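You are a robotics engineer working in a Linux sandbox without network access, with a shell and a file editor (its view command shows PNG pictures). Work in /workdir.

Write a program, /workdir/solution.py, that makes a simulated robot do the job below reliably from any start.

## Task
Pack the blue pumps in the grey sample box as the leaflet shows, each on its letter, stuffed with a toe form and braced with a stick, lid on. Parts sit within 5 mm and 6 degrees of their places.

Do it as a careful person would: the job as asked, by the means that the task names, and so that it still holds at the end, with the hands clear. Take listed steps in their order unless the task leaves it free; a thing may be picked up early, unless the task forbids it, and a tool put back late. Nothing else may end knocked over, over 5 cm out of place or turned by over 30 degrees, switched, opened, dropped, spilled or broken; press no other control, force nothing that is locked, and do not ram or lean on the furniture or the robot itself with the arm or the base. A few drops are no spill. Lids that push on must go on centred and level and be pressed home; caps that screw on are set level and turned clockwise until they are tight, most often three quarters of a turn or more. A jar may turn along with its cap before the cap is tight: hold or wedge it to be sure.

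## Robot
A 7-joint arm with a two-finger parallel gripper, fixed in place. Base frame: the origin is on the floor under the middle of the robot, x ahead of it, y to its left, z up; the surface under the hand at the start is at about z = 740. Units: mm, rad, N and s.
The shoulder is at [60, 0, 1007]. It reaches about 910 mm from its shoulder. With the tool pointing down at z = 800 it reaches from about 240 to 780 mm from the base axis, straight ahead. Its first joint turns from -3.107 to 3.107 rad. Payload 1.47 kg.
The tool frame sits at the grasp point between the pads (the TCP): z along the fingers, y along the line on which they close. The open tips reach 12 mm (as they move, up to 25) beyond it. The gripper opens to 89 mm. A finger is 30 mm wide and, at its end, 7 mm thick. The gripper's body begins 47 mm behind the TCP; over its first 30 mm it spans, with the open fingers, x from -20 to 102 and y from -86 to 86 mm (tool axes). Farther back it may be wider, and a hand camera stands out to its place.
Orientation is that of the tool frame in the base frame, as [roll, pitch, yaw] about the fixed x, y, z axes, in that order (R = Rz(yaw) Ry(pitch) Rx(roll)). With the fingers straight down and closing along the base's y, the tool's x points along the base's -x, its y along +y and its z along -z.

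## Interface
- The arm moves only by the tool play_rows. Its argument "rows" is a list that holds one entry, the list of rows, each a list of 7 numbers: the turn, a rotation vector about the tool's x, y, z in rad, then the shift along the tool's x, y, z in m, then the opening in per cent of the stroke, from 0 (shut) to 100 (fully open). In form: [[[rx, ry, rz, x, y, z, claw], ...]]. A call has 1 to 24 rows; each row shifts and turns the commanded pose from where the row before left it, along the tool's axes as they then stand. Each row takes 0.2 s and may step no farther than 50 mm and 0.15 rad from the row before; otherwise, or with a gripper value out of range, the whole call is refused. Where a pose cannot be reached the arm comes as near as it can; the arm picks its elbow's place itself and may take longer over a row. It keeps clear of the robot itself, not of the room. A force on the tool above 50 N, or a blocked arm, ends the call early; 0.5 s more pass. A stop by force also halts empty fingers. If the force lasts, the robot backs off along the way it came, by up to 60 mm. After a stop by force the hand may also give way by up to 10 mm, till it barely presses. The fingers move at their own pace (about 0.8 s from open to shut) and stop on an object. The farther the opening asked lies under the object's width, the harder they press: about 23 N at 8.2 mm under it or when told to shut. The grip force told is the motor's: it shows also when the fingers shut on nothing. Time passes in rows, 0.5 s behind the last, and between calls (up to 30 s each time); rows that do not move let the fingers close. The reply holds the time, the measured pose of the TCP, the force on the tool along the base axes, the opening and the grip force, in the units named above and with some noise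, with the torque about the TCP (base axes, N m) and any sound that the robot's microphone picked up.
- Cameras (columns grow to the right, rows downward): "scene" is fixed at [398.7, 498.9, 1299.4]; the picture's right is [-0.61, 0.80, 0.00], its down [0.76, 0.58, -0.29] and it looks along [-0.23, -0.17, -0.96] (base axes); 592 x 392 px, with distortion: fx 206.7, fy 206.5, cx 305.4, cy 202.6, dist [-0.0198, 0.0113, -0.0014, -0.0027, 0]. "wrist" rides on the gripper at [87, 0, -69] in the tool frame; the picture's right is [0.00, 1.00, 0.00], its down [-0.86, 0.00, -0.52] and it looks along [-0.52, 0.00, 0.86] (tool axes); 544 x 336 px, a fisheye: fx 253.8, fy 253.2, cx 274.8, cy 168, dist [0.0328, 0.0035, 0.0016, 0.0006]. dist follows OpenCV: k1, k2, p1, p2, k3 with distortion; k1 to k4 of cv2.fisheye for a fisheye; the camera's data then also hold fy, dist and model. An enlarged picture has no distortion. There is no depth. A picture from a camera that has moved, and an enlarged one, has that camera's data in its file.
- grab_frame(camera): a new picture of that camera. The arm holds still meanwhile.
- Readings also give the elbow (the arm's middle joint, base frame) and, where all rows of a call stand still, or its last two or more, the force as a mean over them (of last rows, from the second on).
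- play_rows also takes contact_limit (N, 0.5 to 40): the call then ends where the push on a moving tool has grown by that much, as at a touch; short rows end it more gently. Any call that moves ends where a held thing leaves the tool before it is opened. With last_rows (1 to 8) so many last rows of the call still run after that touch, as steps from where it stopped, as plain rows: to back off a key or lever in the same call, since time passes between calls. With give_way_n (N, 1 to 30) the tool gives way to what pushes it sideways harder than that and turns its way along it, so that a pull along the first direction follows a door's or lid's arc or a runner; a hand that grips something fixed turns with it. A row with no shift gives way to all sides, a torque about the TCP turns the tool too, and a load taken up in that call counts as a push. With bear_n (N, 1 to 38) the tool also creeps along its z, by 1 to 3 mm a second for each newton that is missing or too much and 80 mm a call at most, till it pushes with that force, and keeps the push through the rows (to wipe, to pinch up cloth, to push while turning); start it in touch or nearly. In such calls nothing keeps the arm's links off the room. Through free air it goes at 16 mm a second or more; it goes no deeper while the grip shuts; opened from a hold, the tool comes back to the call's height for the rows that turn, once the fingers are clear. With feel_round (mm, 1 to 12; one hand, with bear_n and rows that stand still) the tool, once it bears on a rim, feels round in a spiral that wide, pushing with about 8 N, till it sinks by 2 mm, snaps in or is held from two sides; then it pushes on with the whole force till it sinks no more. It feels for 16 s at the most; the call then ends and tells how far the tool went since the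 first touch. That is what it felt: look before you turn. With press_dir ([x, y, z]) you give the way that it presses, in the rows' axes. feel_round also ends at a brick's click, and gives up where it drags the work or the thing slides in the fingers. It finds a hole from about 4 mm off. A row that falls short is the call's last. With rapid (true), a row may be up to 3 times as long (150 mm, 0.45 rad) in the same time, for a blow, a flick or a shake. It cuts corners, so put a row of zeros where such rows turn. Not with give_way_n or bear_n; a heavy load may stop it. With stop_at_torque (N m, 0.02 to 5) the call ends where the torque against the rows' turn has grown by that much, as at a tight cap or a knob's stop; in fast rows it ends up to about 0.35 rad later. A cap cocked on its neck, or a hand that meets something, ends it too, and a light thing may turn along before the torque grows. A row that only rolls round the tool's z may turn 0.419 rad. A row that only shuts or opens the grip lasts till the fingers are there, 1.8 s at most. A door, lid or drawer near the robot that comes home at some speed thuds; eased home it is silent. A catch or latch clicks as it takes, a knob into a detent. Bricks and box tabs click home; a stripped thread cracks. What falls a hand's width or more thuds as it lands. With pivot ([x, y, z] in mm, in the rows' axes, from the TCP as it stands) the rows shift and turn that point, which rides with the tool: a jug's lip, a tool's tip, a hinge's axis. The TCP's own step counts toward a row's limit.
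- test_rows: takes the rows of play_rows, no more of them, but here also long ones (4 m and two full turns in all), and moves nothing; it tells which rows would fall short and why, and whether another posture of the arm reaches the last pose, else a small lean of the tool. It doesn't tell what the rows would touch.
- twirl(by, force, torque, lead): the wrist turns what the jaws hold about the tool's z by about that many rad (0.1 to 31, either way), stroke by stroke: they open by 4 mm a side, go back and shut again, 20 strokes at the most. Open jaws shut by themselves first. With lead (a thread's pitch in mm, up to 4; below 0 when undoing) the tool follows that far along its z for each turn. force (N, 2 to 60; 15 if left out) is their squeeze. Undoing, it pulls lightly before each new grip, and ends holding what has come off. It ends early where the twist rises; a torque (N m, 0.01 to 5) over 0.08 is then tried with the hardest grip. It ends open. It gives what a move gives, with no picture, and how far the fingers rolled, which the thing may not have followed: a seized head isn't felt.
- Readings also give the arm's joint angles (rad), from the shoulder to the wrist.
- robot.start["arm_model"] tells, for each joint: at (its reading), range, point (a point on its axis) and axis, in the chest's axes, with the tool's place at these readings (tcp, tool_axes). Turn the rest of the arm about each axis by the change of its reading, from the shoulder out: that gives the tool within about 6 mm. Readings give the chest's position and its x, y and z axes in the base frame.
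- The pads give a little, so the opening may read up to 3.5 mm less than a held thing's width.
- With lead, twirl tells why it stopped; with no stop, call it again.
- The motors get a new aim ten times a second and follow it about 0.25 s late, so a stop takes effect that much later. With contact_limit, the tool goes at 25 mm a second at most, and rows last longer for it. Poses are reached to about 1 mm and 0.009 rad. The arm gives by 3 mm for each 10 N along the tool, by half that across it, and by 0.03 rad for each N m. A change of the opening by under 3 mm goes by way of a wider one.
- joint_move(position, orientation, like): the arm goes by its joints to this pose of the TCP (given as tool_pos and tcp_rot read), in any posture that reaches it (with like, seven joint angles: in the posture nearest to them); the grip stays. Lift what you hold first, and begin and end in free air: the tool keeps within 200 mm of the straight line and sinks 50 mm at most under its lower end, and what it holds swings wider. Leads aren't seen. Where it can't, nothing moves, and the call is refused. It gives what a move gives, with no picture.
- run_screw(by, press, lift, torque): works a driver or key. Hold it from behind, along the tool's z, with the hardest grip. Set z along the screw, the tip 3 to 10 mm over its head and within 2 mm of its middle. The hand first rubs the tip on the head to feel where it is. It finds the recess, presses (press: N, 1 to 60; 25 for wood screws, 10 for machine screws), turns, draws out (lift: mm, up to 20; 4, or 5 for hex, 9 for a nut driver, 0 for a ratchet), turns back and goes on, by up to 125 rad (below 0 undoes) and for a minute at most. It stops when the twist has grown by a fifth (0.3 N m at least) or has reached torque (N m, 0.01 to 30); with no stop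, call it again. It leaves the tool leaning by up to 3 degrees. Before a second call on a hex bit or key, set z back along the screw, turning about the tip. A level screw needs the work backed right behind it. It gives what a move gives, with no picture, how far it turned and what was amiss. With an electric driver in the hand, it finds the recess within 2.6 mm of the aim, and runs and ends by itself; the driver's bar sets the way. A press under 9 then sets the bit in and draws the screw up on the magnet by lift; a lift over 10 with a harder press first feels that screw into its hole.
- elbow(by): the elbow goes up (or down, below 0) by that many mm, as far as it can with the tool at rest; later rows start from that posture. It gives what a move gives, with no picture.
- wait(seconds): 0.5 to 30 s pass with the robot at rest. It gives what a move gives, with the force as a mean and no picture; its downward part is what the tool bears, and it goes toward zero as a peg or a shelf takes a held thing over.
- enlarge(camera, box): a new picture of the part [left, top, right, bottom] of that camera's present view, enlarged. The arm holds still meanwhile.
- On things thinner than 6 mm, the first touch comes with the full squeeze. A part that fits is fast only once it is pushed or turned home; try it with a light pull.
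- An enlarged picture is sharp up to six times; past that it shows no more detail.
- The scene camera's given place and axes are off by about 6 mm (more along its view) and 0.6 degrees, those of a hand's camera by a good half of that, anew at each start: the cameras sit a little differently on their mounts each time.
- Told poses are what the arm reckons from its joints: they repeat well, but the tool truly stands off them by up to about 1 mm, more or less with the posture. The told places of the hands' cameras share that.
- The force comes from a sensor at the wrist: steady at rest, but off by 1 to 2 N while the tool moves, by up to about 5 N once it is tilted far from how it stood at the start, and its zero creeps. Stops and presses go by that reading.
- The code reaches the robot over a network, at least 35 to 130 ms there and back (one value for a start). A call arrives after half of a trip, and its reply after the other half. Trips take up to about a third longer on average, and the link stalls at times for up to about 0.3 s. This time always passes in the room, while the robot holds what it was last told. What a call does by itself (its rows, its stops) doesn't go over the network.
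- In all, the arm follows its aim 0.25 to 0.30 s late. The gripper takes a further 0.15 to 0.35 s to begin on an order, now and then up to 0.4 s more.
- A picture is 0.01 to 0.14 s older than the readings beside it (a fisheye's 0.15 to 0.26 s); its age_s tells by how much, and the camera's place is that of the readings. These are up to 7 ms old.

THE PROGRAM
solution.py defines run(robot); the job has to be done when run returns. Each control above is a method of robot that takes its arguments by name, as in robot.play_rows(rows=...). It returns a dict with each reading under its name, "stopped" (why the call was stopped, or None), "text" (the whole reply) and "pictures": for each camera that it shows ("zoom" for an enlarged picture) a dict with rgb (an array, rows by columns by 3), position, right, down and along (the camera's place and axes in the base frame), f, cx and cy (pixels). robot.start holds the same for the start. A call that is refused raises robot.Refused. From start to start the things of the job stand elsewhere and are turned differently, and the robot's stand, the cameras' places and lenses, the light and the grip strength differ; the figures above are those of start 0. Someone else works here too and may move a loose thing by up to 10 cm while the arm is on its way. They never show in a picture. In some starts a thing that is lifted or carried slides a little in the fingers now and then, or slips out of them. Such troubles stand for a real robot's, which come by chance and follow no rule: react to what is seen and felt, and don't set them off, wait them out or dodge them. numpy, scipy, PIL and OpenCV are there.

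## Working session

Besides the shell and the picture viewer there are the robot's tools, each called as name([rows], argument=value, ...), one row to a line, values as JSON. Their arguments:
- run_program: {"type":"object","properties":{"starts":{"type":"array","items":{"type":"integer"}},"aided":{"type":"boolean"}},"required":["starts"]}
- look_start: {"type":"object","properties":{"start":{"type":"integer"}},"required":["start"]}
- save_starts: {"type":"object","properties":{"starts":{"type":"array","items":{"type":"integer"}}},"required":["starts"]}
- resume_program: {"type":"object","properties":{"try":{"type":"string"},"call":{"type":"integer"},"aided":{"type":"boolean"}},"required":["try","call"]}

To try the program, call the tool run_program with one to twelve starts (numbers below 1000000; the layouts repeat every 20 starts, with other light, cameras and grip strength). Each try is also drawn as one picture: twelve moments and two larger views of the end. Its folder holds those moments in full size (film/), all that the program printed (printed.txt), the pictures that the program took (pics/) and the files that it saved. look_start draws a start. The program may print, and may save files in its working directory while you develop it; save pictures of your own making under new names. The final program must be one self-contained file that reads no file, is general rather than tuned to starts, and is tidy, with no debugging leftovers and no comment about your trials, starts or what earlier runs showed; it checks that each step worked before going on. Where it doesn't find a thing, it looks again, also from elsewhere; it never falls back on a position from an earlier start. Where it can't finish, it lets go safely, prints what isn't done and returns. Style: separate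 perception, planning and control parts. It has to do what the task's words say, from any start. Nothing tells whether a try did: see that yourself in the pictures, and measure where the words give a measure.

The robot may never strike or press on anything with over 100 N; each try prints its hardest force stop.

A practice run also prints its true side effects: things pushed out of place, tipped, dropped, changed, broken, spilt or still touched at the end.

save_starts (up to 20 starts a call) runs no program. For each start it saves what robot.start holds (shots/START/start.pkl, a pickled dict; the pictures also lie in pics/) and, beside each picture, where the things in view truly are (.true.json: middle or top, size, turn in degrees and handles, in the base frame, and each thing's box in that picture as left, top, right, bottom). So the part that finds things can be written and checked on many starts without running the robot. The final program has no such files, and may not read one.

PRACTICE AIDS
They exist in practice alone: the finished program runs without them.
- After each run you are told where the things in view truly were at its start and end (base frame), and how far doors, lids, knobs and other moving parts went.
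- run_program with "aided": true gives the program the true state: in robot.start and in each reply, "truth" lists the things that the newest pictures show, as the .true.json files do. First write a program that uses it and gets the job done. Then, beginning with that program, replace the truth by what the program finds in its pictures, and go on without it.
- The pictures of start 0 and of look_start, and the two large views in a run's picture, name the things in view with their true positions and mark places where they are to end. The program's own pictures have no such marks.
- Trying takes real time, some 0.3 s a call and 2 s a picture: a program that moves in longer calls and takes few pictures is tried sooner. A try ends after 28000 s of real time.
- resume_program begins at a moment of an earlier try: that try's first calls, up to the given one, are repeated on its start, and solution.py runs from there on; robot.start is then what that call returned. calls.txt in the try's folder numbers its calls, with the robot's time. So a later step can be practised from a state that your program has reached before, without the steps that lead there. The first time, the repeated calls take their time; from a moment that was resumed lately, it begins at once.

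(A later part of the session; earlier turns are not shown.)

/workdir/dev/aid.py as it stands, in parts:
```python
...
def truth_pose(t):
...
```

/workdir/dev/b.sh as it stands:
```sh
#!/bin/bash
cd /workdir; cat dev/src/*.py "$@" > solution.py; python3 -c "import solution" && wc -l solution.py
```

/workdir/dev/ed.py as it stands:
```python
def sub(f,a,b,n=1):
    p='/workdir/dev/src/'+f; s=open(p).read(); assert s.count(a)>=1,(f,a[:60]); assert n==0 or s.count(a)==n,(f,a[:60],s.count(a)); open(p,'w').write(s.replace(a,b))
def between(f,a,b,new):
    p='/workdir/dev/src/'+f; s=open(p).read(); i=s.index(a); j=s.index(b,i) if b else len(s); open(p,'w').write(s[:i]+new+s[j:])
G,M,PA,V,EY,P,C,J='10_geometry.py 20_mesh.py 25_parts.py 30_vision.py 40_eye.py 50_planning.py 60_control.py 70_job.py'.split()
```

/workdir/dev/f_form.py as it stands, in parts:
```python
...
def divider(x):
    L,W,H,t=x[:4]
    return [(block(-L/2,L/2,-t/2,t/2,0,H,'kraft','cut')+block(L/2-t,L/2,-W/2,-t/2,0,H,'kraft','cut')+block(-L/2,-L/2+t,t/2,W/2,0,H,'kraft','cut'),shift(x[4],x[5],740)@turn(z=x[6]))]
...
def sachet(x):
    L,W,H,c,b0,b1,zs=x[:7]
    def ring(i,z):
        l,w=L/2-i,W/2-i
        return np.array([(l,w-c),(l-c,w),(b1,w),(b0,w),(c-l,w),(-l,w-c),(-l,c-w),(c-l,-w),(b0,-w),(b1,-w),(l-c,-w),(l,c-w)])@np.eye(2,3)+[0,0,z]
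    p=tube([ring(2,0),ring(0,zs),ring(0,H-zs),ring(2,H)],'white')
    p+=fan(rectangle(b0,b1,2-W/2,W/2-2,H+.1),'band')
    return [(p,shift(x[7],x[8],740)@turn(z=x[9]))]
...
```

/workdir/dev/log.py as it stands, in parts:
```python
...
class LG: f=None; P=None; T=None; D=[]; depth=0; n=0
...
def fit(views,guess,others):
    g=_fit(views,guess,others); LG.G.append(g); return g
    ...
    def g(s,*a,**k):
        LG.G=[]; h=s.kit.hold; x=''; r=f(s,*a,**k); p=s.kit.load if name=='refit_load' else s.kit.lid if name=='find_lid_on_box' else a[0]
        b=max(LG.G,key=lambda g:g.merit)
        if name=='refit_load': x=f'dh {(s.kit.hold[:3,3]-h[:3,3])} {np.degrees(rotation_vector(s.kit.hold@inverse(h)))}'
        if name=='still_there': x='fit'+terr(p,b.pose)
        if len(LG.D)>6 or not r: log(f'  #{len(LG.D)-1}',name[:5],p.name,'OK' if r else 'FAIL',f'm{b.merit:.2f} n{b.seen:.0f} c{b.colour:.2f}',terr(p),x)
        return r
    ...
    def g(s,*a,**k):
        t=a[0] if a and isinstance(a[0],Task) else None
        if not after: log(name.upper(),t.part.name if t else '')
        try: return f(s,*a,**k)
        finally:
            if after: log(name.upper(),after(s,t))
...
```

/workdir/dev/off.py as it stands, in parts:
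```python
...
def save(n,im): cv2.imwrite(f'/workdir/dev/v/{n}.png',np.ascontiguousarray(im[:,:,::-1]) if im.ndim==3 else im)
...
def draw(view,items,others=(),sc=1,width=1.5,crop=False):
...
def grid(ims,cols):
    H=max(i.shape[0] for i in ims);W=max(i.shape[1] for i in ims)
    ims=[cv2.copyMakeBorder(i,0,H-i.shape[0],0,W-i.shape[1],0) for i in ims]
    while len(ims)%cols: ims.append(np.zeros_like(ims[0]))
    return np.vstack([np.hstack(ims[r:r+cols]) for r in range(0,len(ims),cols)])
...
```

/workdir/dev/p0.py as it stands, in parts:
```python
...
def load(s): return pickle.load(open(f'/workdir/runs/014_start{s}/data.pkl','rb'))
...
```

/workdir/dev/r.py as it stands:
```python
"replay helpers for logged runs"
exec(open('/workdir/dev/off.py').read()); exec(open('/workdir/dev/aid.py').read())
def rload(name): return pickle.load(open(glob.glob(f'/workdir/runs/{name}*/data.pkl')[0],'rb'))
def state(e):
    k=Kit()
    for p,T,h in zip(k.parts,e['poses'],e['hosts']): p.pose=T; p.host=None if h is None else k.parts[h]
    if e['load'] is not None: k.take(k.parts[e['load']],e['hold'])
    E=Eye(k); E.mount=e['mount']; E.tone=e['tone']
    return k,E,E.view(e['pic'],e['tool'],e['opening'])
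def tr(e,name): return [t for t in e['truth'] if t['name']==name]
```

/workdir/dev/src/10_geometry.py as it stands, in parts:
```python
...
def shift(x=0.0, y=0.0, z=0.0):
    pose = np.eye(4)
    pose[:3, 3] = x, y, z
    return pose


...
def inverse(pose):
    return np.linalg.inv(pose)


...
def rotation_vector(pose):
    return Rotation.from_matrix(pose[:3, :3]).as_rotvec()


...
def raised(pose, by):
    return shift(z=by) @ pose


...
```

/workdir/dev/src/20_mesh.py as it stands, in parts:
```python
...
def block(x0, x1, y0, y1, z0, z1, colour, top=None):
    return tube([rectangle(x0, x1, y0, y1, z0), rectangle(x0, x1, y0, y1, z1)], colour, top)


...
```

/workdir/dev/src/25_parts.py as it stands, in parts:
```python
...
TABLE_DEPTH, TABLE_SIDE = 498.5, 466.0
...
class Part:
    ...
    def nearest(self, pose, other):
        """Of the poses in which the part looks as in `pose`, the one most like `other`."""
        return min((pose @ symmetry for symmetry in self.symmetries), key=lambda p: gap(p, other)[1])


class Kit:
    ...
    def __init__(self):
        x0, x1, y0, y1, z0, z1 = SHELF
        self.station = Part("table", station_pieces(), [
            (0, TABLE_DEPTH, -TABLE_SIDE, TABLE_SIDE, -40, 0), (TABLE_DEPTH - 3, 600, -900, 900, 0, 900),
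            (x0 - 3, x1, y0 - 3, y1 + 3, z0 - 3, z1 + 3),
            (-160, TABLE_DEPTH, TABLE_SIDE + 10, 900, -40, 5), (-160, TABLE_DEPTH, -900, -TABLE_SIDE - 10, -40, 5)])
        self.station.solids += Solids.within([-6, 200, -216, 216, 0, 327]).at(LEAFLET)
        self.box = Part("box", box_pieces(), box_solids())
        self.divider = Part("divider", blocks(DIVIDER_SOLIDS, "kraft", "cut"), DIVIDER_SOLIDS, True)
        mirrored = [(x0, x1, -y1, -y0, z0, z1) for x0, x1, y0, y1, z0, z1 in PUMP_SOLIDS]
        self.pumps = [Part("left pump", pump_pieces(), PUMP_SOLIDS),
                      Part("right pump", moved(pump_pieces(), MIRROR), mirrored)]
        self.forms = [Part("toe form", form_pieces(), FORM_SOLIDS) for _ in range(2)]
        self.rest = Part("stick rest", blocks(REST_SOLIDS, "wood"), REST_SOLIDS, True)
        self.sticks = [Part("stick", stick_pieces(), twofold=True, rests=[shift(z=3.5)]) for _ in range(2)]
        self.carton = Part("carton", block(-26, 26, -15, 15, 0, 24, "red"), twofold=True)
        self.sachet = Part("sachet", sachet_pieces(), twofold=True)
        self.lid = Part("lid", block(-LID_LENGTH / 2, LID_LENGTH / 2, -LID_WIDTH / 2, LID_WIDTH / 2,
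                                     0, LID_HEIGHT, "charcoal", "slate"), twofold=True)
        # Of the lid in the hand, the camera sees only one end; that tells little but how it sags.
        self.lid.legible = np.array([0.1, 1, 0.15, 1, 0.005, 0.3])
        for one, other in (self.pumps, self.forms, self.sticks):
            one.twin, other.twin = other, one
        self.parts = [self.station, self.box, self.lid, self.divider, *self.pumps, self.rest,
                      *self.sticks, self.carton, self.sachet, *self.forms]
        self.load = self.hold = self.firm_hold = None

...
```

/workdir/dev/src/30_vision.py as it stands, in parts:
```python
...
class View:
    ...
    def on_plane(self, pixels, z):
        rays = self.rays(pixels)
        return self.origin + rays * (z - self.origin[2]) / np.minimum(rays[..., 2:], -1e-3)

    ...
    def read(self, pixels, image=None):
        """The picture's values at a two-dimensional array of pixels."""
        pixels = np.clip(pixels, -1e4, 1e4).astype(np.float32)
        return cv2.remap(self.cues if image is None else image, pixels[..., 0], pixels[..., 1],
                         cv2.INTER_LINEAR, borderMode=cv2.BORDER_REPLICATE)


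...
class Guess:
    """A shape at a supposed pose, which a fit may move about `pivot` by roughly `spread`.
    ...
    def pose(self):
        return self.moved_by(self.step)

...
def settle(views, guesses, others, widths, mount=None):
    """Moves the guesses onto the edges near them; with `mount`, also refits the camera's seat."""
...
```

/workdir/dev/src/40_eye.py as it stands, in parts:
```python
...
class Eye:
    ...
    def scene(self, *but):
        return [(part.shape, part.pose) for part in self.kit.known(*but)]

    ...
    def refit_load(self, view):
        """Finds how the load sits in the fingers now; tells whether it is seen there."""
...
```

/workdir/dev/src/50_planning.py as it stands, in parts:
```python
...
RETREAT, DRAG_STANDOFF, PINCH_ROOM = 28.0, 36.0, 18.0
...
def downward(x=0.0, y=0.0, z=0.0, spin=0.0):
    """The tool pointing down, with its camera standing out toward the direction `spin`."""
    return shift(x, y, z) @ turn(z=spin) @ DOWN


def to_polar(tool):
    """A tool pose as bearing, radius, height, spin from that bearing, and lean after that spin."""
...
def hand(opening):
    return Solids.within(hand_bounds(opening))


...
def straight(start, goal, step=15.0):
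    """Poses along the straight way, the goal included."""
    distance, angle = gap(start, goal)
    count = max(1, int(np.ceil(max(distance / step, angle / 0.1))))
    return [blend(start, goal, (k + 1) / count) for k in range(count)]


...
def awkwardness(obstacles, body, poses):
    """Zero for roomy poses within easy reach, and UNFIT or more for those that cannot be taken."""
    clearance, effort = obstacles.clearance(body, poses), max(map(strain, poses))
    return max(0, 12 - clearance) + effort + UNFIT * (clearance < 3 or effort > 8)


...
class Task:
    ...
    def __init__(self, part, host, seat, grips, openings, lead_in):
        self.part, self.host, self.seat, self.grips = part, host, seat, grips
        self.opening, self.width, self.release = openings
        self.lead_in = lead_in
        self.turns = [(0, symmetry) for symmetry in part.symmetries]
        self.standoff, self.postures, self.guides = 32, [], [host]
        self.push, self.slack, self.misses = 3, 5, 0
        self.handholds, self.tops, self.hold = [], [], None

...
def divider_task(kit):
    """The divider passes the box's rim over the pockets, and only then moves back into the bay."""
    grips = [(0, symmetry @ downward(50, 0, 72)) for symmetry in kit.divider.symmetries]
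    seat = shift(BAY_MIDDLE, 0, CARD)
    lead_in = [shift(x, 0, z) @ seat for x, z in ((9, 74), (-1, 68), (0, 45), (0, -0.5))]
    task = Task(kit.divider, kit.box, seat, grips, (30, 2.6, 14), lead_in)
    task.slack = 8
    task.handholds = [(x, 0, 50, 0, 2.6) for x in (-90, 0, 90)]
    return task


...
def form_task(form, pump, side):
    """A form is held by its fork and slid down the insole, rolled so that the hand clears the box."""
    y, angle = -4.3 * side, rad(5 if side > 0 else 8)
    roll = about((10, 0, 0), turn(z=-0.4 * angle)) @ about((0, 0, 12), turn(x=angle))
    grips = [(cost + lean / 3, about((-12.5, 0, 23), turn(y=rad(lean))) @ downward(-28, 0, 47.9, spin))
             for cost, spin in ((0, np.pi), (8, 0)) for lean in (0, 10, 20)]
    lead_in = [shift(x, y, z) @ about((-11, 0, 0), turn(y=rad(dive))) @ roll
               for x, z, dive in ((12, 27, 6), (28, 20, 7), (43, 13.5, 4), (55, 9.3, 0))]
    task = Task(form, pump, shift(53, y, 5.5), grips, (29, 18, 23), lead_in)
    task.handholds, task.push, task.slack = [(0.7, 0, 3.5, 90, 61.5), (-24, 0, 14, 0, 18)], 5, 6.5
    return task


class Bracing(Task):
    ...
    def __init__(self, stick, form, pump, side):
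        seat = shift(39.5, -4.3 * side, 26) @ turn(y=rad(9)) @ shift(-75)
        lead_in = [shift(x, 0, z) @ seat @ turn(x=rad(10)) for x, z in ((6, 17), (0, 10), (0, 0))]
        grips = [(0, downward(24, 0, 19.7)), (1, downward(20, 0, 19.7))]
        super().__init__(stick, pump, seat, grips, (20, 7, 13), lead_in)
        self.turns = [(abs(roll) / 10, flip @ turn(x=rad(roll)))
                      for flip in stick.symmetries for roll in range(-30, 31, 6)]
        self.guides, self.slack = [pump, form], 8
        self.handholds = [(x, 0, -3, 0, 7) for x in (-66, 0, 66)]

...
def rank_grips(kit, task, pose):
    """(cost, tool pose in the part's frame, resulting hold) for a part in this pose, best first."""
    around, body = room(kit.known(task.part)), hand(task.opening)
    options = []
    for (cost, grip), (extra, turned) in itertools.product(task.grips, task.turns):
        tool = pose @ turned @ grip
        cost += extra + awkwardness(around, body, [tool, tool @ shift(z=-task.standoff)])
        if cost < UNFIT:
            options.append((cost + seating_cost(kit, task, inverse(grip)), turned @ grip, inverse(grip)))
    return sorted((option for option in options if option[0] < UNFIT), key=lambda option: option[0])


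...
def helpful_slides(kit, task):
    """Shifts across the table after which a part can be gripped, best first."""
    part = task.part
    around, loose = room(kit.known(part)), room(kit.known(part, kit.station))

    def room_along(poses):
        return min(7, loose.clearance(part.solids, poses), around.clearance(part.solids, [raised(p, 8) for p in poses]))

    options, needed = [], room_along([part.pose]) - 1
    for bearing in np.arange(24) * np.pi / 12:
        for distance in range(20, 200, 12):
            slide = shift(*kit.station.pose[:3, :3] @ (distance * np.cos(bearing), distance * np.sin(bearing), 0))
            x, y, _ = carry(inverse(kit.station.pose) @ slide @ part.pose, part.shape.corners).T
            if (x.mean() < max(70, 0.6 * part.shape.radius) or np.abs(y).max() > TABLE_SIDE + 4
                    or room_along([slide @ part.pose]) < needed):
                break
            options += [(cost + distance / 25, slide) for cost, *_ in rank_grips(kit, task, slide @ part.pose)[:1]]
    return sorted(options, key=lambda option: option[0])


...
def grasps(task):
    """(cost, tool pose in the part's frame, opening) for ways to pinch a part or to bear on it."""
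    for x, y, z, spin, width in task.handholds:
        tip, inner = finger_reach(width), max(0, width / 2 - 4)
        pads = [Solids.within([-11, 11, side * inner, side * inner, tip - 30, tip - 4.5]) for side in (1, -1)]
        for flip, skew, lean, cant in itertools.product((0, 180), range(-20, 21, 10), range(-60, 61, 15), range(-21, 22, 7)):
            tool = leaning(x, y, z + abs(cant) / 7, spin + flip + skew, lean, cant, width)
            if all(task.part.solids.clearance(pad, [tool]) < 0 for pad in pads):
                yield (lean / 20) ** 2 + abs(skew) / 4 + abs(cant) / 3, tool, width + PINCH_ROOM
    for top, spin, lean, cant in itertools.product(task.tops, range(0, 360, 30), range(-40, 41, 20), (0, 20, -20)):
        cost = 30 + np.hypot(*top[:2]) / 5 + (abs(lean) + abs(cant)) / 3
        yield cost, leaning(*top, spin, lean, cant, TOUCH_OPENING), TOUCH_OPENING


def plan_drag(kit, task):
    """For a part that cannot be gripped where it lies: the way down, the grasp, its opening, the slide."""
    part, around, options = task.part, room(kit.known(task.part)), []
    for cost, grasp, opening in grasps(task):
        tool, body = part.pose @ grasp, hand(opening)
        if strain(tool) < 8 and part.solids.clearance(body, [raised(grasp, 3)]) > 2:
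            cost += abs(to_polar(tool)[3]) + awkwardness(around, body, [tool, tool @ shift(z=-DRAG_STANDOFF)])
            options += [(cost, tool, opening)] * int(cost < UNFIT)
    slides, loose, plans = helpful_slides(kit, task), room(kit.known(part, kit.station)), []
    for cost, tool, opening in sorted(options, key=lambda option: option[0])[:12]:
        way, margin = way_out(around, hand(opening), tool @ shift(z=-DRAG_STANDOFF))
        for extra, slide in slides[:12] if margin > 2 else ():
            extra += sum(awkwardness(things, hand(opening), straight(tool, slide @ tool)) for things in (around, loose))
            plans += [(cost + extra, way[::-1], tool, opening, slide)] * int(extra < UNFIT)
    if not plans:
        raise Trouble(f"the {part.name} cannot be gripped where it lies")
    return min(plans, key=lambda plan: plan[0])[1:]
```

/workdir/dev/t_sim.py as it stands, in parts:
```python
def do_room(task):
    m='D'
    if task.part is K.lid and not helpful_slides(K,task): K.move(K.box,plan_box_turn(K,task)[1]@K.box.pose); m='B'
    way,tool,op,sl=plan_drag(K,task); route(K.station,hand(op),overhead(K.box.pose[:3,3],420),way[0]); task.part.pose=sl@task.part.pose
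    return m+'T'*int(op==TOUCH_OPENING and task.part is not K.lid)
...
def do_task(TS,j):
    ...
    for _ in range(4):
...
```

```bash
cat /tmp/o1 /tmp/o2 | cut -c1-110
```

```text
  18 3 box (161,-18,-92) the toe form cannot be gripped where it lies
  29 7 box (244,-52,-88) the carton cannot be gripped where it lies
box {'ok Dd': 27, 'ok ': 10, 'ok d': 1, 'FAIL': 2} 324s worst 13s
sachet {'ok ': 39, 'ok D': 1} 151s worst 3s
  12 7 carton (415,195,-88) the carton cannot be gripped where it lies
  12 7 carton (418,215,-92) the carton cannot be gripped where it lies
  13 7 carton (401,192,-76) the carton cannot be gripped where it lies
  18 7 carton (404,199,-71) the carton cannot be gripped where it lies
  21 7 carton (410,188,-74) the carton cannot be gripped where it lies
carton {'ok Dd': 22, 'ok d': 9, 'ok Db': 4, 'FAIL': 5} 256s worst 8s
lid {'ok Dd': 15, 'ok D': 14, 'ok d': 1} 224s worst 9s
```

```bash
cd /workdir; python3 - <<'E'
exec(open('dev/ed.py').read())
sub(P,"""    grips = [(0, symmetry @ downward(50, 0, 72)) for symmetry in kit.divider.symmetries]
""","""    grips = [(cost, symmetry @ downward(x, 0, z)) for symmetry in kit.divider.symmetries
             for cost, x, z in ((0, 50, 72), (3, 50, 82), (5, 85, 82))]
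""")
sub(P,"(30, 2.6, 14), lead_in)","(17, 2.6, 14), lead_in)")
sub(P,"task.handholds = [(x, 0, 50, 0, 2.6) for x in (-90, 0, 90)]","task.handholds = [(x, 0, 57, 0, 2.6) for x in (-100, -50, 0, 50, 100)]")
sub(P,"""    task.handholds, task.push, task.slack = [(0.7, 0, 3.5, 90, 61.5), (-24, 0, 14, 0, 18)], 5, 6.5
""","""    task.handholds, task.tops = [(0.7, 0, 3.5, 90, 61.5), (-24, 0, 14, 0, 18)], [(-1, 0, 24)]
    task.push, task.slack = 5, 6.5
""")
sub(P,"grips = [(0, downward(24, 0, 19.7)), (1, downward(20, 0, 19.7))]","grips = [(0, downward(24, 0, 19.7)), (1, downward(20, 0, 19.7)), (6, downward(22, 0, 22.2))]")
sub(P,"self.guides, self.slack = [pump, form], 8","self.guides, self.slack, self.graze = [pump, form], 8, 2.5")
sub(P,"self.push, self.slack, self.misses = 3, 5, 0","self.push, self.slack, self.graze, self.misses = 3, 5, 0, 0")
sub(P,"awkwardness(around, body, [tool, tool @ shift(z=-task.standoff)])","awkwardness(around, body, [raised(tool, task.graze), tool @ shift(z=-task.standoff)])")
sub(P,"self.handholds = [(x, 0, -3, 0, 7) for x in (-66, 0, 66)]","self.tops = [(x, 0, 3.5) for x in (-50, 0, 50)]")
sub(P,"""            if (x.mean() < max(70, 0.6 * part.shape.radius) or np.abs(y).max() > TABLE_SIDE + 4
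""","""            if (x.mean() < max(45, 0.35 * np.ptp(x)) or np.abs(y).max() > TABLE_SIDE + 4
""")
sub(P,"range(0, 360, 30), range(-40, 41, 20), (0, 20, -20))","range(0, 360, 30), range(-60, 61, 20), (0, 20, -20))")
sub(P,"cost = 30 + np.hypot(*top[:2]) / 5 + (abs(lean) + abs(cant)) / 3","cost = 30 + np.hypot(*top[:2]) / 5 + (abs(lean) + abs(cant)) / 3")
E
export OMP_NUM_THREADS=1 OPENBLAS_NUM_THREADS=1
(for w in divider stick; do python3 dev/t_mc.py $w 60 1 | tail -7; done > /tmp/o1 2>&1 &  for w in form carton; do python3 dev/t_mc.py $w 40 1 | tail -6; done > /tmp/o2 2>&1; wait); cat /tmp/o1 /tmp/o2
```

```text
  18 0 divider (119,64,-89) the divider cannot be gripped where it lies
divider {'ok ': 58, 'ok D': 1, 'FAIL': 1} 31s worst 5s
  36 6 stick (465,-317,-103) the stick cannot be gripped where it lies
  20 6 stick (429,-276,-51) the stick cannot be gripped where it lies
  25 6 stick (445,-385,-99) the stick cannot be gripped where it lies
  26 6 stick (468,-325,-104) the stick cannot be gripped where it lies
  36 6 stick (442,-331,-102) the stick cannot be gripped where it lies
  22 6 stick (457,-291,-97) the stick cannot be gripped where it lies
stick {'ok ': 23, 'ok DT': 21, 'FAIL': 16} 156s worst 9s
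  27 3 form (391,-180,-93) the toe form cannot be gripped where it lies
form {'ok ': 27, 'ok D': 9, 'FAIL': 1, 'ok DT': 3} 49s worst 4s
  12 7 carton (415,195,-88) the carton cannot be gripped where it lies
  12 7 carton (418,215,-92) the carton cannot be gripped where it lies
  13 7 carton (401,192,-76) the carton cannot be gripped where it lies
  18 7 carton (404,199,-71) the carton cannot be gripped where it lies
  21 7 carton (410,188,-74) the carton cannot be gripped where it lies
carton {'ok Dd': 22, 'ok d': 9, 'ok Db': 4, 'FAIL': 5} 275s worst 10s
```

```bash
cd /workdir; python3 - <<'E'
exec(open('dev/ed.py').read())
sub(P,"self.tops = [(x, 0, 3.5) for x in (-50, 0, 50)]","self.handholds = [(x, 0, -2.6, 0, 7) for x in (-60, 0, 60)]")
sub(P,"""            cost += abs(to_polar(tool)[3]) + awkwardness(around, body, [tool, tool @ shift(z=-DRAG_STANDOFF)])
""","""            cost += abs(to_polar(tool)[3])
            cost += awkwardness(around, body, [raised(tool, task.graze), tool @ shift(z=-DRAG_STANDOFF)])
""")
sub(P,"""            extra += sum(awkwardness(things, hand(opening), straight(tool, slide @ tool)) for things in (around, loose))
""","""            path = [raised(pose, task.graze) for pose in straight(tool, slide @ tool)]
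            extra += sum(awkwardness(things, hand(opening), path) for things in (around, loose))
""")
E
export OMP_NUM_THREADS=1 OPENBLAS_NUM_THREADS=1
python3 dev/t_mc.py stick 40 1 | tail -5
grep -A32 "DELIVER carton" runs/030_start68/log.txt | head -36 | cut -c1-170; grep -A22 "DELIVER lid" runs/030_start73/log.txt | head -16| cut -c1-170
```

```text
  29 6 stick (472,-325,-90) the stick cannot be gripped where it lies
  36 6 stick (465,-317,-103) the stick cannot be gripped where it lies
  17 5 stick (405,-325,-98) the stick cannot be gripped where it lies
  20 6 stick (429,-276,-51) the stick cannot be gripped where it lies
stick {'ok ': 16, 'ok D': 4, 'FAIL': 20} 103s worst 9s
[454|207] DELIVER carton
[466|212]   #49 locat box OK m0.64 n187 c0.82 (0.2,-0.6,0.0,0.0|t0/0) 
[466|212]   #49 refit carton OK m0.86 n92 c0.83 (-1.0,-3.9,-1.7,0.2|t1/1) dh [-3.9 -0.7  3. ] [ 0.1 -1.5 -0.3]
[466|212]   #49 track box OK m0.64 n189 c0.81 (0.2,-0.9,0.0,0.0|t0/0) 
[469|214]   #50 refit carton OK m0.84 n95 c0.79 (-1.2,-4.0,-1.9,0.2|t0/1) dh [-0.  -0.1  0.4] [ 0.  -0.3  0. ]
[469|214]   #50 track box OK m0.60 n147 c0.73 (0.2,-1.6,0.0,0.2|t0/0) 
[472|215]   STOP row 8: the force on the tool changed by as much F [ 0.4 -0.3  1. ] w 50.8
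[473|216] PRINT Once more: the carton does not go in.
[476|217] DELIVER carton
[478|220]   #51 locat box OK m0.61 n191 c0.76 (0.4,-1.3,0.0,0.1|t0/0) 
[478|220]   #51 refit carton OK m0.86 n92 c0.82 (-0.8,-3.8,-2.3,0.2|t0/2) dh [ 0.   0.1 -0.2] [ 0.1  0.4 -0. ]
[478|220]   #51 track box OK m0.61 n190 c0.76 (0.5,-1.0,0.0,0.1|t0/0) 
[482|222]   #52 refit carton OK m0.84 n94 c0.78 (-0.3,-3.7,-2.1,0.3|t1/1) dh [-0.   0.1  0.2] [-0.2 -0.4 -0. ]
[482|222]   #52 track box OK m0.56 n150 c0.70 (0.4,-1.3,0.0,0.1|t0/0) 
[484|223]   STOP row 8: the force on the tool changed by as much F [ 0.2 -0.5  0.9] w 50.8
[486|224] PRINT Once more: the carton does not go in.
[488|225] DELIVER carton
[490|228]   #53 locat box OK m0.57 n193 c0.74 (0.4,-1.0,0.0,0.1|t0/0) 
[490|228]   #53 refit carton OK m0.85 n93 c0.80 (-0.3,-3.1,-1.9,0.4|t1/2) dh [ 0.2  0.2 -0.4] [ 0.   0.5 -0.1]
[490|228]   #53 track box OK m0.57 n193 c0.73 (0.4,-0.8,0.0,0.0|t0/0) 
[494|230]   #54 refit carton OK m0.84 n93 c0.78 (-0.4,-3.4,-1.8,0.9|t0/1) dh [-0.1 -0.2  0.2] [-0.  -0.4  0. ]
[494|230]   #54 track box OK m0.56 n149 c0.72 (0.4,-1.1,0.0,0.1|t0/0) 
[502|235]   #55 track carton OK m0.84 n71 c0.75 (-0.6,-0.4,-0.9,0.8|t0/0) 
[502|235] SEATED carton est [2.1 1.3 0.1] -0.3 true [1.9 1.4 1. ] -1.0
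[502|235] FETCH sachet
[511|239]   #56 locat sachet OK m0.63 n95 c0.69 (-0.3,0.5,0.0,0.2|t0/0) 
[516|241]   #57 still sachet OK m0.80 n127 c0.70 (-0.3,0.5,0.0,0.2|t0/0) fit(-0.2,-0.1,0.0,0.2|t0/0)
[520|243]   shut 50.4
[526|245] DELIVER sachet
[530|248]   #58 locat box OK m0.65 n176 c0.63 (0.2,-0.6,0.0,0.0|t0/0) 
[530|248]   #58 refit sachet OK m0.74 n114 c0.63 (-0.5,0.3,1.1,-0.5|t1/1) dh [-0.3 -0.6 -0.3] [ 0.7 -0.6 -0.5]
[530|248]   #58 track box OK m0.66 n179 c0.64 (-0.0,-0.3,0.0,-0.0|t0/0) 
[534|250]   #59 refit sachet OK m0.86 n118 c0.60 (-0.3,1.9,0.9,-0.2|t3/1) dh [0.8 0.1 0.2] [-0.6  2.7  0.2]
[534|250]   #59 track box OK m0.72 n138 c0.62 (0.1,-0.2,0.0,0.0|t0/0) 
[542|255]   #60 track sachet OK m0.83 n86 c0.60 (-0.1,-1.6,-2.2,0.1|t1/0) 
[542|255] SEATED sachet est [ 0.5 -2.5 -1.2] 0.1 true [ 0.5 -1.1  1. ] -0.0
[550|268] DELIVER lid
[560|273]   #62 refit lid OK m0.70 n117 c0.36 (0.1,-0.3,3.4,-0.2|t9/10) dh [0.  2.6 3.2] [-1.  0.  0.]
[560|273]   #62 still box OK m0.51 n153 c0.29 (0.1,-0.2,0.0,0.1|t0/0) fit(1.7,-4.4,0.0,-0.0|t0/0)
[562|275]   #63 refit lid OK m0.71 n120 c0.37 (0.1,0.8,3.2,-0.2|t10/11) dh [-0.   0.3  0.3] [-0.1  0.  -0. ]
[562|275]   #63 still box OK m0.54 n148 c0.29 (0.1,-0.2,0.0,0.1|t0/0) fit(2.2,-4.0,0.0,0.1|t0/0)
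[565|276]   STOP row 13: the force on the tool changed by as muc F [ 2.  -1.8 -2.7] w 31.7
[567|277] PRINT Once more: the lid does not go in.
[568|278] DELIVER lid
[570|281]   #64 refit lid OK m0.69 n114 c0.32 (-0.4,0.6,3.2,-0.0|t11/12) dh [ 0.  -0.9 -0.2] [ 0.3 -0.   0.1]
[570|281]   #64 still box OK m0.50 n161 c0.29 (2.3,-0.7,0.0,0.1|t0/0) fit(2.1,-3.5,0.0,-0.5|t0/0)
[572|283]   #65 refit lid OK m0.71 n118 c0.35 (0.7,0.1,4.4,-0.6|t10/11) dh [-0.   1.9  0.3] [-0.5 -0.  -0. ]
[572|283]   #65 still box OK m0.57 n147 c0.27 (2.3,-0.7,0.0,0.1|t0/0) fit(2.4,-4.0,0.0,-0.5|t0/0)
[579|285]   STOP row 14: the force on the tool changed by as muc F [ 1.7 -1.4 -2.3] w 31.7
[581|286]   SLIDE lid [ 0.1 -3.9  0.6] at [212.  -3. 104.] tilt 9
[585|288] PRESS_LID lid
[591|292]   #66 find_ lid OK m0.93 n210 c0.91 (-1.4,-2.0,-1.3,-0.4|t6/5) 
```

```bash
cd /workdir; grep -B14 "DELIVER carton" runs/030_start68/log.txt | head -15 | cut -c1-150; cat > /tmp/a.py <<'E'
exec(open('/workdir/dev/r.py').read())
D=rload('030_start68'); e=D[49]; k,E,v=state(e); print(e['mount']); 
t=tr(e,'heel tip carton')[0]; print(t); T=k.carton.nearest(truth_pose(t),k.carton.pose); print('true hold',(inverse(e['tool'])@T)[:3,3],'planned',k.hold[:3,3])
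o=E.scene(k.load); sh=k.load.shape
firm,slid=(Guess(sh,k.firm_hold,np.array(s),shift(z=12),rides=True) for s in((min(0.7,sh.radius/180),.6,3,.03,.04,.03),(5,1,7,.06,.25,.06)))
settle([v],[firm],o,(2.5,1.4,.9)); fit([v],slid,o)
for g in(firm,slid): print(g.merit,g.pose[:3,3],np.degrees(rotation_vector(g.pose@inverse(k.hold))))
save('a',grid([draw(v,[(sh,P)],o,3,crop=330) for P in(e['tool']@firm.pose,e['tool']@slid.pose,T)],3))
E
python3 /tmp/a.py
```

```text
[371|170]   #41 locat lid OK m0.65 n170 c0.94 (0.1,-0.9,0.0,0.1|t0/0) 
[374|172]   #42 still lid OK m0.73 n132 c0.95 (0.1,-0.9,0.0,0.1|t0/0) fit(1.2,-1.0,0.0,0.3|t0/0)
[379|174]   STOP row 8: the force on the tool changed by as much F [ 0.  -0.4  0.3] w 4.0
[383|175]   MOVED sample box lid [-47. -30.   0.] tilt 0
[390|180]   #43 locat lid OK m0.71 n175 c0.93 (-0.2,-1.3,0.0,0.2|t0/0) 
[390|180] FETCH carton
[390|180] DRAG carton
[400|184]   #44 locat carton OK m0.82 n68 c0.79 (-0.6,0.2,0.0,0.6|t0/0) 
[405|186]   #45 still carton OK m0.85 n105 c0.79 (-0.6,0.2,0.0,0.6|t0/0) fit(-0.2,0.1,0.0,0.2|t0/0)
[414|189]   MOVED heel tip carton [-55.   2.   1.] tilt 0
[426|196]   #46 locat carton OK m0.74 n46 c0.65 (-1.0,0.9,0.0,0.4|t0/0) 
[438|201]   #47 locat carton OK m0.80 n84 c0.83 (-0.9,0.8,0.0,-0.0|t0/0) 
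[442|203]   #48 still carton OK m0.80 n108 c0.86 (-0.9,0.8,0.0,-0.0|t0/0) fit(-0.9,-0.1,0.0,-0.6|t0/0)
[447|205]   shut 50.8
[454|207] DELIVER carton
[-0.4 -1.1  0.2 -0.   0.   0. ]
{'name': 'heel tip carton', 'centre': [473.0, 351.0, 864.0], 'size': [30.0, 52.0, 24.0], 'yaw': 140.0, 'tilt': 1, 'foot_top_z': [852.0, 876.0]}
true hold [ 5.5  0.3 39.6] planned [ 6.3 -0.  39.5]
0.6987848022921438 [ 5.9  0.3 39.2] [-0.  -0.5 -0.6]
0.8605657968189264 [ 2.4 -0.7 42.5] [ 0.1 -1.5 -0.3]
```

View /workdir/dev/v/a.png

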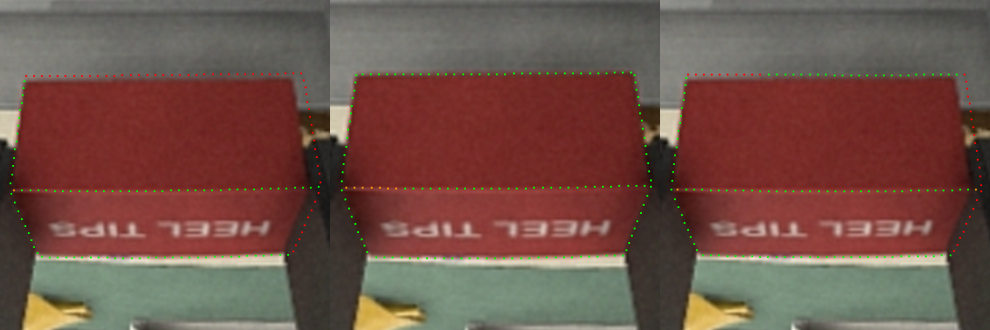

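```bash
cd /workdir; cat > /tmp/a.py <<'E'
exec(open('/workdir/dev/r.py').read())
import re
for f in sorted(glob.glob('/workdir/runs/027*/data.pkl')+glob.glob('/workdir/runs/030*/data.pkl')+glob.glob('/workdir/runs/026*/data.pkl')):
    D=pickle.load(open(f,'rb')); o=[]
    for idx,name in((9,'heel tip carton'),(10,'drying sachet')):
        es=[e for e in D if e['load']==idx and e['truth'] and tr(e,name)]
        if not es: continue
        e=es[0]; k,E,v=state(e); p=k.load; T=p.nearest(truth_pose(tr(e,name)[0]),p.pose); H=inverse(e['tool'])@T
        g=Guess(p.shape,k.hold,np.array((5,1,7,.06,.25,.06)),shift(z=12),rides=True); fit([v],g,E.scene(p))
        o.append(f'{name[-6:]} plan-true {(k.hold-H)[:3,3]} free-true {(g.pose-H)[:3,3]} m{g.merit:.2f}')
    if o: print(f[14:25],*o)
E
python3 /tmp/a.py; sed -n 1,200p dev/src/30_vision.py
```

```text
026_start41 carton plan-true [ 0.6 -0.2 -0.4] free-true [-2.1 -0.4  2.5] m0.85 sachet plan-true [-0.   0.  -4.5] free-true [-1.7 -0.9  2.3] m0.76
026_start44 carton plan-true [ 1.1  0.6 -0.6] free-true [-3.6  0.5  3.6] m0.82
026_start47 carton plan-true [-0.3  0.  -0.4] free-true [-1.   0.6  2.1] m0.86 sachet plan-true [ 0.1  0.  -0.3] free-true [-1.2  0.5  1.1] m0.79
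026_start52 carton plan-true [ 0.3 -0.8 -0.5] free-true [-1.3 -0.7  3.1] m0.84 sachet plan-true [ 1.1 -0.3 -0.3] free-true [-1.  -0.5  2.4] m0.72
027_start64 carton plan-true [-0.5 -0.4 -0.3] free-true [-2.3  0.2  2.8] m0.83 sachet plan-true [ 0.6  0.1 -0.1] free-true [-1.4  0.2  1.7] m0.77
027_start67 carton plan-true [ 0.9 -1.2  0.4] free-true [-1.9 -0.4  1.8] m0.81 sachet plan-true [ 0.7  0.4 -0.3] free-true [-1.5  0.2  2.2] m0.70
027_start68 carton plan-true [ 0.1 -0.6  0.2] free-true [-2.9 -0.7  2.6] m0.85 sachet plan-true [ 0.9 -0.1 -0.4] free-true [-1.3 -0.6  1.9] m0.80
027_start69 carton plan-true [ 0.1 -0.1 -0.7] free-true [-1.9  0.   2.3] m0.86 sachet plan-true [ 0.  -0.3 -0.5] free-true [-2.4 -0.1  2.3] m0.74
027_start70 carton plan-true [-0.2  1.  -3.8] free-true [-1.   1.2  2.5] m0.86 sachet plan-true [-0.1  0.6 -0.2] free-true [-1.5  0.7  2.5] m0.74
027_start71 carton plan-true [-0.7 -0.3 -0.3] free-true [-2.1  0.2  1.9] m0.83 sachet plan-true [ 0.2  0.1 -0.5] free-true [-1.4  0.9  1.1] m0.82
030_start67 carton plan-true [ 0.7 -0.6  0.3] free-true [-1.5 -0.2  2. ] m0.82 sachet plan-true [-0.5  0.5 -0.3] free-true [-1.   0.2  1.4] m0.72
030_start68 carton plan-true [ 0.8 -0.3 -0.1] free-true [-3.1 -1.   2.9] m0.86 sachet plan-true [ 0.6  0.1 -0.8] free-true [-1.7 -0.5  2. ] m0.74
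030_start73 carton plan-true [-0.6 -0.7 -1.1] free-true [-2.6 -0.9  1.5] m0.86 sachet plan-true [-0.   0.4  0.1] free-true [-1.4  0.   1.3] m0.72
030_start74 carton plan-true [-1.6  0.9  1.1] free-true [-3.   1.   2.2] m0.82 sachet plan-true [ 0.2  0.3 -0.1] free-true [-1.3  0.3  1.9] m0.73
# ======================================================================================
# Perception: cameras and model fitting
# ======================================================================================

# Brightness and two colour differences; the colour differences count more, since shade
# changes them less.
OPPONENT = np.array([[1 / 3, 1 / 3, 1 / 3], [1.6, -1.6, 0.0], [-0.8, -0.8, 1.6]], np.float32)
MOUNT_SPREAD = np.array([4.0, 4.0, 6.0, 0.007, 0.007, 0.007])
FINGERTIPS = Shape(fingertip_pieces())


def tint(rgb):
    """Logarithms of the brightness and of two colour ratios; shade changes only the first."""
    logs = np.log(np.asarray(rgb, np.float32) + 15)
    return logs @ np.array([[1 / 3, 1, -0.5], [1 / 3, -1, -0.5], [1 / 3, 0, 1]], np.float32)


TINTS = tint(PALETTE)
TINT_SPREADS = np.hypot((0.25, 0.022, 0.034), 0.3 * (TINTS - tint(COLOURS["floor"])) * (0.6, 1, 1))


def likeness(tints, colours):
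    """From 0 to 1, how well tints agree with colours of the palette."""
    misfit = np.sum(((tints - TINTS[colours]) / TINT_SPREADS[colours]) ** 2, axis=-1)
    return (1 / (1 + (misfit / 4) ** 2)).astype(np.float32)


class View:
    """One picture with its camera."""

    def __init__(self, picture, mount=np.zeros(6), tool=np.eye(4), opening=FULL_OPENING, tone=1.0):
        self.rgb, self.tool = np.asarray(picture["rgb"]), tool
        self.told = shift(*picture["position"])
        axes = np.array([picture["right"], picture["down"], picture["along"]], float).T
        self.told[:3, :3] = Rotation.from_matrix(axes).as_matrix()
        self.focal = np.array([picture["f"], picture.get("fy", picture["f"])], float)
        self.centre = np.array([picture["cx"], picture["cy"]], float) - 0.5
        self.fisheye = picture["dist"] if picture.get("model") == "fisheye" else None
        self.size = np.array(self.rgb.shape[1::-1])
        self.hand = [(Shape(blocks(hand_bounds(opening)[:-3], "hand")), tool)]
        self.remount(mount)
        self.retone(tone)

    def retone(self, tone):
        toned = (self.rgb * tone).astype(np.float32)
        self.cues = cv2.GaussianBlur(toned, (0, 0), 0.7) @ OPPONENT.T
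        self.tints = tint(cv2.GaussianBlur(toned, (0, 0), 1.0))

    def remount(self, mount):
        self.pose = self.told @ motion(mount)
        self.origin = self.pose[:3, 3]

    def _bend(self, angle):
        square = angle * angle
        k1, k2, k3, k4 = self.fisheye
        return 1 + square * (k1 + square * (k2 + square * (k3 + square * k4)))

    def pixels_of(self, local):
        """Pixels of points that are given in the camera's own axes."""
        if self.fisheye is None:
            flat = local[..., :2] / np.maximum(local[..., 2:], 1e-3)
        else:
            radius = np.linalg.norm(local[..., :2], axis=-1, keepdims=True) + 1e-9
            angle = np.arctan2(radius, local[..., 2:])
            flat = local[..., :2] / radius * angle * self._bend(angle)
        return flat * self.focal + self.centre

    def project(self, points):
        return self.pixels_of((np.asarray(points, float) - self.origin) @ self.pose[:3, :3])

    def rays(self, pixels):
        flat = (np.asarray(pixels, float) - self.centre) / self.focal
        if self.fisheye is None:
            local = np.concatenate([flat, np.ones_like(flat[..., :1])], axis=-1)
        else:
            bent = np.linalg.norm(flat, axis=-1, keepdims=True) + 1e-9
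            angle = bent
            for _ in range(8):
                angle = bent / self._bend(angle)
            local = np.concatenate([flat / bent * np.sin(angle), np.cos(angle)], axis=-1)
        return unit(local) @ self.pose[:3, :3].T

    def on_plane(self, pixels, z):
        rays = self.rays(pixels)
        return self.origin + rays * (z - self.origin[2]) / np.minimum(rays[..., 2:], -1e-3)

    def shows(self, pixels, margin=3):
        inside = np.all((pixels > margin) & (pixels < self.size - 1 - margin), axis=-1)
        if self.fisheye is not None:
            inside &= np.linalg.norm(pixels - self.centre, axis=-1) < 0.49 * self.size[0]
        return inside

    def lattice(self, step):
        """Evenly spaced pixels, in rows and columns."""
        return np.stack(np.meshgrid(*(np.arange(step / 2, n, step) for n in self.size)), axis=-1)

    def read(self, pixels, image=None):
        """The picture's values at a two-dimensional array of pixels."""
        pixels = np.clip(pixels, -1e4, 1e4).astype(np.float32)
        return cv2.remap(self.cues if image is None else image, pixels[..., 0], pixels[..., 1],
                         cv2.INTER_LINEAR, borderMode=cv2.BORDER_REPLICATE)


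def cast(origin, rays, scene):
    """Depth, colour and number of the first of the scene's (shape, pose) that each ray meets."""
    depth = np.full(len(rays), np.inf)
    colour = np.full(len(rays), COLOUR_INDEX["table"])
    owner = np.full(len(rays), -1)
    for number, (shape, pose) in enumerate(scene):
        eye = (origin - pose[:3, 3]) @ pose[:3, :3]
        local = rays @ pose[:3, :3]
        reach = shape.middle - eye
        near = np.flatnonzero(reach @ reach - np.maximum(local @ reach, 0) ** 2 < shape.radius ** 2)
        if not len(near):
            continue
        a, b, c = (shape.triangles - eye).transpose(1, 0, 2)
        volume = np.sum(a * np.cross(b, c), axis=1)
        walls = [np.cross(p, q).T * np.sign(volume) for p, q in ((a, b), (b, c), (c, a))]
        for part in np.array_split(near, 1 + len(near) * len(volume) // 400000):
            u, v, w = (local[part] @ wall for wall in walls)
            with np.errstate(divide="ignore", invalid="ignore"):
                hits = np.where((u >= 0) & (v >= 0) & (w > 0), np.abs(volume) / (u + v + w), np.inf)
            first = hits.argmin(axis=1)
            found = hits[np.arange(len(part)), first]
            closer = found < depth[part]
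            part = part[closer]
            depth[part], colour[part], owner[part] = found[closer], shape.colours[first[closer]], number
    return depth, colour, owner


class Outline:
    """Points on the edges of a shape that one view should show, and the steps found near them."""

    def __init__(self, view, shape, pose, others, reach, count=260):
        self.view = view
        a, b, left, right = shape.corners[shape.edges.T]
        eye = carry(inverse(pose), view.origin)
        across = np.cross(a - eye, b - eye)
        folds = np.sum(across * (left - eye), axis=1) * np.sum(across * (right - eye), axis=1) > 0
        facing = unit(np.cross(b - a, left - a))
        hollow = np.sum(facing * unit(right - a), axis=1) * np.sign(np.sum(facing * (eye - a), axis=1))
        edges = np.flatnonzero(folds | (shape.marked & (hollow < 0.02)))
        lengths = np.linalg.norm(np.cross(unit(a - eye), unit(b - eye)), axis=1)[edges]
        ends = np.cumsum(lengths)
        spacing = max(ends[-1] / (2.5 * count), 3 / view.focal[0])
        stations = np.arange(spacing / 2, ends[-1], spacing)
        slot = np.searchsorted(ends, stations)
        self.edges, self.shares = edges[slot], ((ends[slot] - stations) / lengths[slot])[:, None]
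        along = (b - a)[self.edges]
        self.points = a[self.edges] + along * self.shares
        world = carry(pose, self.points)
        self.pixels = view.project(world)
        tangents = unit(view.project(carry(pose, self.points + 0.2 * unit(along))) - self.pixels)
        self.normals = tangents @ np.array([[0.0, 1.0], [-1.0, 0.0]])
        self.depths = np.linalg.norm(world - view.origin, axis=1)
        self._keep(view.shows(self.pixels))
        self.scene = [(shape, pose), *others]
        self._keep(cast(view.origin, view.rays(self.pixels), self.scene)[0] > self.depths - 1.0)
        self._predict_steps()
        self._measure_steps(reach)

    def _keep(self, chosen):
        for name in ("edges", "shares", "points", "pixels", "normals", "depths"):
            setattr(self, name, getattr(self, name)[chosen])

    def _predict_steps(self):
        """Drops points next to something in front, and notes the colours to either side."""
        view = self.view
        sides = self.pixels + np.array([-3.5, -1.0, 1.0, 3.5])[:, None, None] * self.normals
        depth, colour, owner = (values.reshape(4, -1) for values in
                                cast(view.origin, view.rays(sides.reshape(-1, 2)), self.scene))
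        clear = ~np.any((owner > 0) & (depth < self.depths - 4), axis=0)
        clear &= np.any(owner[1:3] == 0, axis=0)
        self._keep(clear)
        self.steps = (PALETTE[colour[2]] - PALETTE[colour[1]])[clear] @ OPPONENT.T
        self.plain = np.linalg.norm(self.steps, axis=1) < 18

    def _measure_steps(self, reach):
        """For each point, how well the picture shows its step at each offset across the edge."""
        self.scales = self.view.focal[0] / self.depths
        self.strength = np.zeros((0, 3))
        self.offsets = np.arange(-1.0, 2.0)
        if not len(self.points):
            return
        half = int(np.clip(reach * np.median(self.scales), 3, 90))
        self.offsets = np.arange(-half, half + 1.0)
        line = self.pixels[:, None] + np.arange(-half - 1, half + 2)[:, None] * self.normals[:, None]
        tangents = self.normals[:, None, ::-1] * (1, -1)
        profile = sum(self.view.read(line + k * tangents) for k in (-1.5, 0, 1.5)) / 3
        slope = profile[:, 2:] - profile[:, :-2]
        expected = np.linalg.norm(self.steps, axis=1, keepdims=True)
        signed = np.einsum("nkc,nc->nk", slope, unit(self.steps))
        signed *= np.clip(signed / (np.linalg.norm(slope, axis=2) + 1e-6) / 0.6, 0, 1)
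        response = np.where(self.plain[:, None], np.linalg.norm(slope, axis=2), signed.clip(0))
        response *= self.view.shows(line[:, 1:-1], 1)
        self.strength = response ** 2 / (response ** 2 + (6 + 0.07 * expected) ** 2)
        self.response = response
        self.weights = np.where(self.plain, 0.4, 1.0)

    def match(self, width):
```

```bash
cd /workdir; python3 - <<'E'
exec(open('dev/ed.py').read())
sub(PA,'block(-26, 26, -15, 15, 0, 24, "red")','block(-25.6, 25.6, -14.7, 14.7, 0.2, 23.8, "red")')
sub(PA,"""        self.lid.legible = np.array([0.1, 1, 0.15, 1, 0.005, 0.3])
""","""        self.lid.legible = np.array([0.1, 1, 0.15, 1, 0.005, 0.3])
        # A small thing's distance is hard to see, and it only ever slides along the fingers.
        self.carton.legible = self.sachet.legible = np.array([0.03, 1, 1, 1, 0.4, 1])
""")
sub(V,'''    def on_plane(self, pixels, z):
        rays = self.rays(pixels)
        return self.origin + rays * (z - self.origin[2]) / np.minimum(rays[..., 2:], -1e-3)

''','')
E
grep -n "on_plane" dev/src/* dev/*.py | head -3
cat > /tmp/a.py <<'E'
exec(open('/workdir/dev/r.py').read())
for f in sorted(glob.glob('/workdir/runs/027*/data.pkl')+glob.glob('/workdir/runs/030*/data.pkl')+glob.glob('/workdir/runs/026*/data.pkl')):
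    D=pickle.load(open(f,'rb')); o=[]
    for idx,name in((9,'heel tip carton'),(10,'drying sachet')):
        es=[e for e in D if e['load']==idx and e['truth'] and tr(e,name)]
        if not es: continue
        e=es[0]; k,E,v=state(e); p=k.load; T=p.nearest(truth_pose(tr(e,name)[0]),p.pose); H=inverse(e['tool'])@T
        r=E.refit_load(v)
        o.append(f'{r} {(k.hold-H)[:3,3]}')
    if o: print(f[14:25],*o)
E
python3 /tmp/a.py; sed -n 200,480p dev/src/30_vision.py | grep -n -A75 "^class Guess" | cut -d- -f2- | head -130
```

```text
dev/f_st.py:14:print('wall',W['023'].on_plane(np.array([[318,117],[200,170]])*s,740),W['066'].on_plane(np.array([[5,815-652]])*s,740))
dev/f_st.py:15:print('table corner',W['039'].on_plane(np.array([[386-326,405-326]])*s,740), V['082'].on_plane(np.array([[965-888,751-408]])/.75,740))
026_start41 True [ 0.3 -0.7  0.1] True [ 0.  -0.7 -0.1]
026_start44 True [ 0.9 -0.5 -1. ]
026_start47 True [-0.5  0.4  1.5] True [ 0.2  0.5 -0.6]
026_start52 True [-0.  -0.8  1.8] True [ 1.  -0.4 -0.8]
027_start64 True [-0.7  0.2  1. ] True [ 0.7  0.2 -1.1]
027_start67 True [ 0.7  0.4 -1.2] True [ 0.6  0.1 -1. ]
027_start68 True [ 0.  -0.2 -0.5] True [ 0.9 -0.4 -1.2]
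027_start69 True [0.2 0.  0. ] True [-0.1 -0.1 -1. ]
027_start70 True [-0.1  1.2  1.4] True [-0.1  0.8  0.2]
027_start71 True [-0.9  0.2  0.2] True [ 0.4  0.2 -1.5]
030_start67 True [ 0.5 -0.3 -0.3] True [-0.2  0.3  0.2]
030_start68 True [ 0.5 -0.4 -0.9] True [ 0.5 -0.5 -1.2]
030_start73 True [-1.  -0.9 -0.1] True [ 0.   0.1 -0.8]
030_start74 True [-1.6  0.9  0.7] True [ 0.2  0.3 -0.2]
23:class Guess:
    """A shape at a supposed pose, which a fit may move about `pivot` by roughly `spread`.

    The pose of a shape that rides with the tool is given in the tool's frame.
    """

    def __init__(self, shape, pose, spread, pivot=None, rides=False):
        self.shape, self.start, self.spread, self.rides = shape, pose, np.array(spread, float), rides
        self.pivot = shift(*pose[:3, 3]) if pivot is None else pivot
        self.step = np.zeros(6)
        self.seen = self.support = self.colour = 0.0

    def moved_by(self, step):
        return self.pivot @ motion(step * self.spread) @ inverse(self.pivot) @ self.start

    @property
    def pose(self):
        return self.moved_by(self.step)

    @property
    def merit(self):
        """The share of the outline that lies on edges, less if little shows or its colours are wrong."""
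        return self.support * self.seen / (self.seen + 8) * min(1, self.colour / 0.25)

    def placed(self, view, nudge=0.0):
        pose = self.moved_by(self.step + nudge)
        return view.tool @ pose if self.rides else pose

    def slopes(self, outline):
        """Pixels that each point of an outline slides for a unit step."""
        return np.stack([outline.slide(self.placed(outline.view, 0.01 * k)) for k in np.eye(6)], 1) / 0.01


def outlines(views, guesses, others, reach):
    """(guess's number, outline) for each guess in each view that shows some of it."""
    found = []
    for view in views:
        placed = [(guess.shape, guess.placed(view)) for guess in guesses]
        for k, guess in enumerate(guesses):
            around = placed[:k] + placed[k + 1:] + list(others) + view.hand
            if guess.shape is FINGERTIPS:
                around = []
            outline = Outline(view, *placed[k], around, reach)
            if len(outline.points) > 5:
                found.append((k, outline))
    return found


def best_step(seen, slopes, tries=1500):
    """The step, within about two units, that lays the outlines' points on their strongest edges."""
    random = np.random.default_rng(0)
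    leaders = np.zeros((1, 6))
    for scatter, slack in ((1.0, 2.0), (0.35, 1.2), (0.12, 0.7)):
        steps = leaders[np.arange(tries) % len(leaders)] + scatter * random.normal(size=(tries, 6))
        steps[:len(leaders)] = leaders
        gain = np.zeros(tries)
        for outline, slope in zip(seen, slopes):
            blur = max(slack * np.median(outline.scales), 0.8)
            kernel = np.exp(-0.5 * (np.arange(-12, 13) / blur) ** 2)
            padded = np.pad(outline.strength, ((0, 0), (13, 13)))
            soft = np.max([w * padded[:, k:k + len(outline.offsets) + 2] for k, w in enumerate(kernel)], axis=0)
            slots = np.clip(np.rint(steps @ slope.T) - outline.offsets[0] + 1, 0, soft.shape[1] - 1).astype(int)
            gain += soft[np.arange(len(soft)), slots] @ outline.weights
        gain *= 1 - 0.004 * np.sum(steps ** 2, axis=1)
        leaders = steps[np.argsort(-gain)[:12]]
    return leaders[0]


def settle(views, guesses, others, widths, mount=None):
    """Moves the guesses onto the edges near them; with `mount`, also refits the camera's seat."""
    for width in widths:
        seen = outlines(views, guesses, others, 2.5 * width)
        if not seen:
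            break
        rows, offsets, worths, noises, reaches = [], [], [], [], []
        for k, outline in seen:
```

```bash
cd /workdir
dev/b.sh dev/log.py
```

```text
2127 solution.py
```

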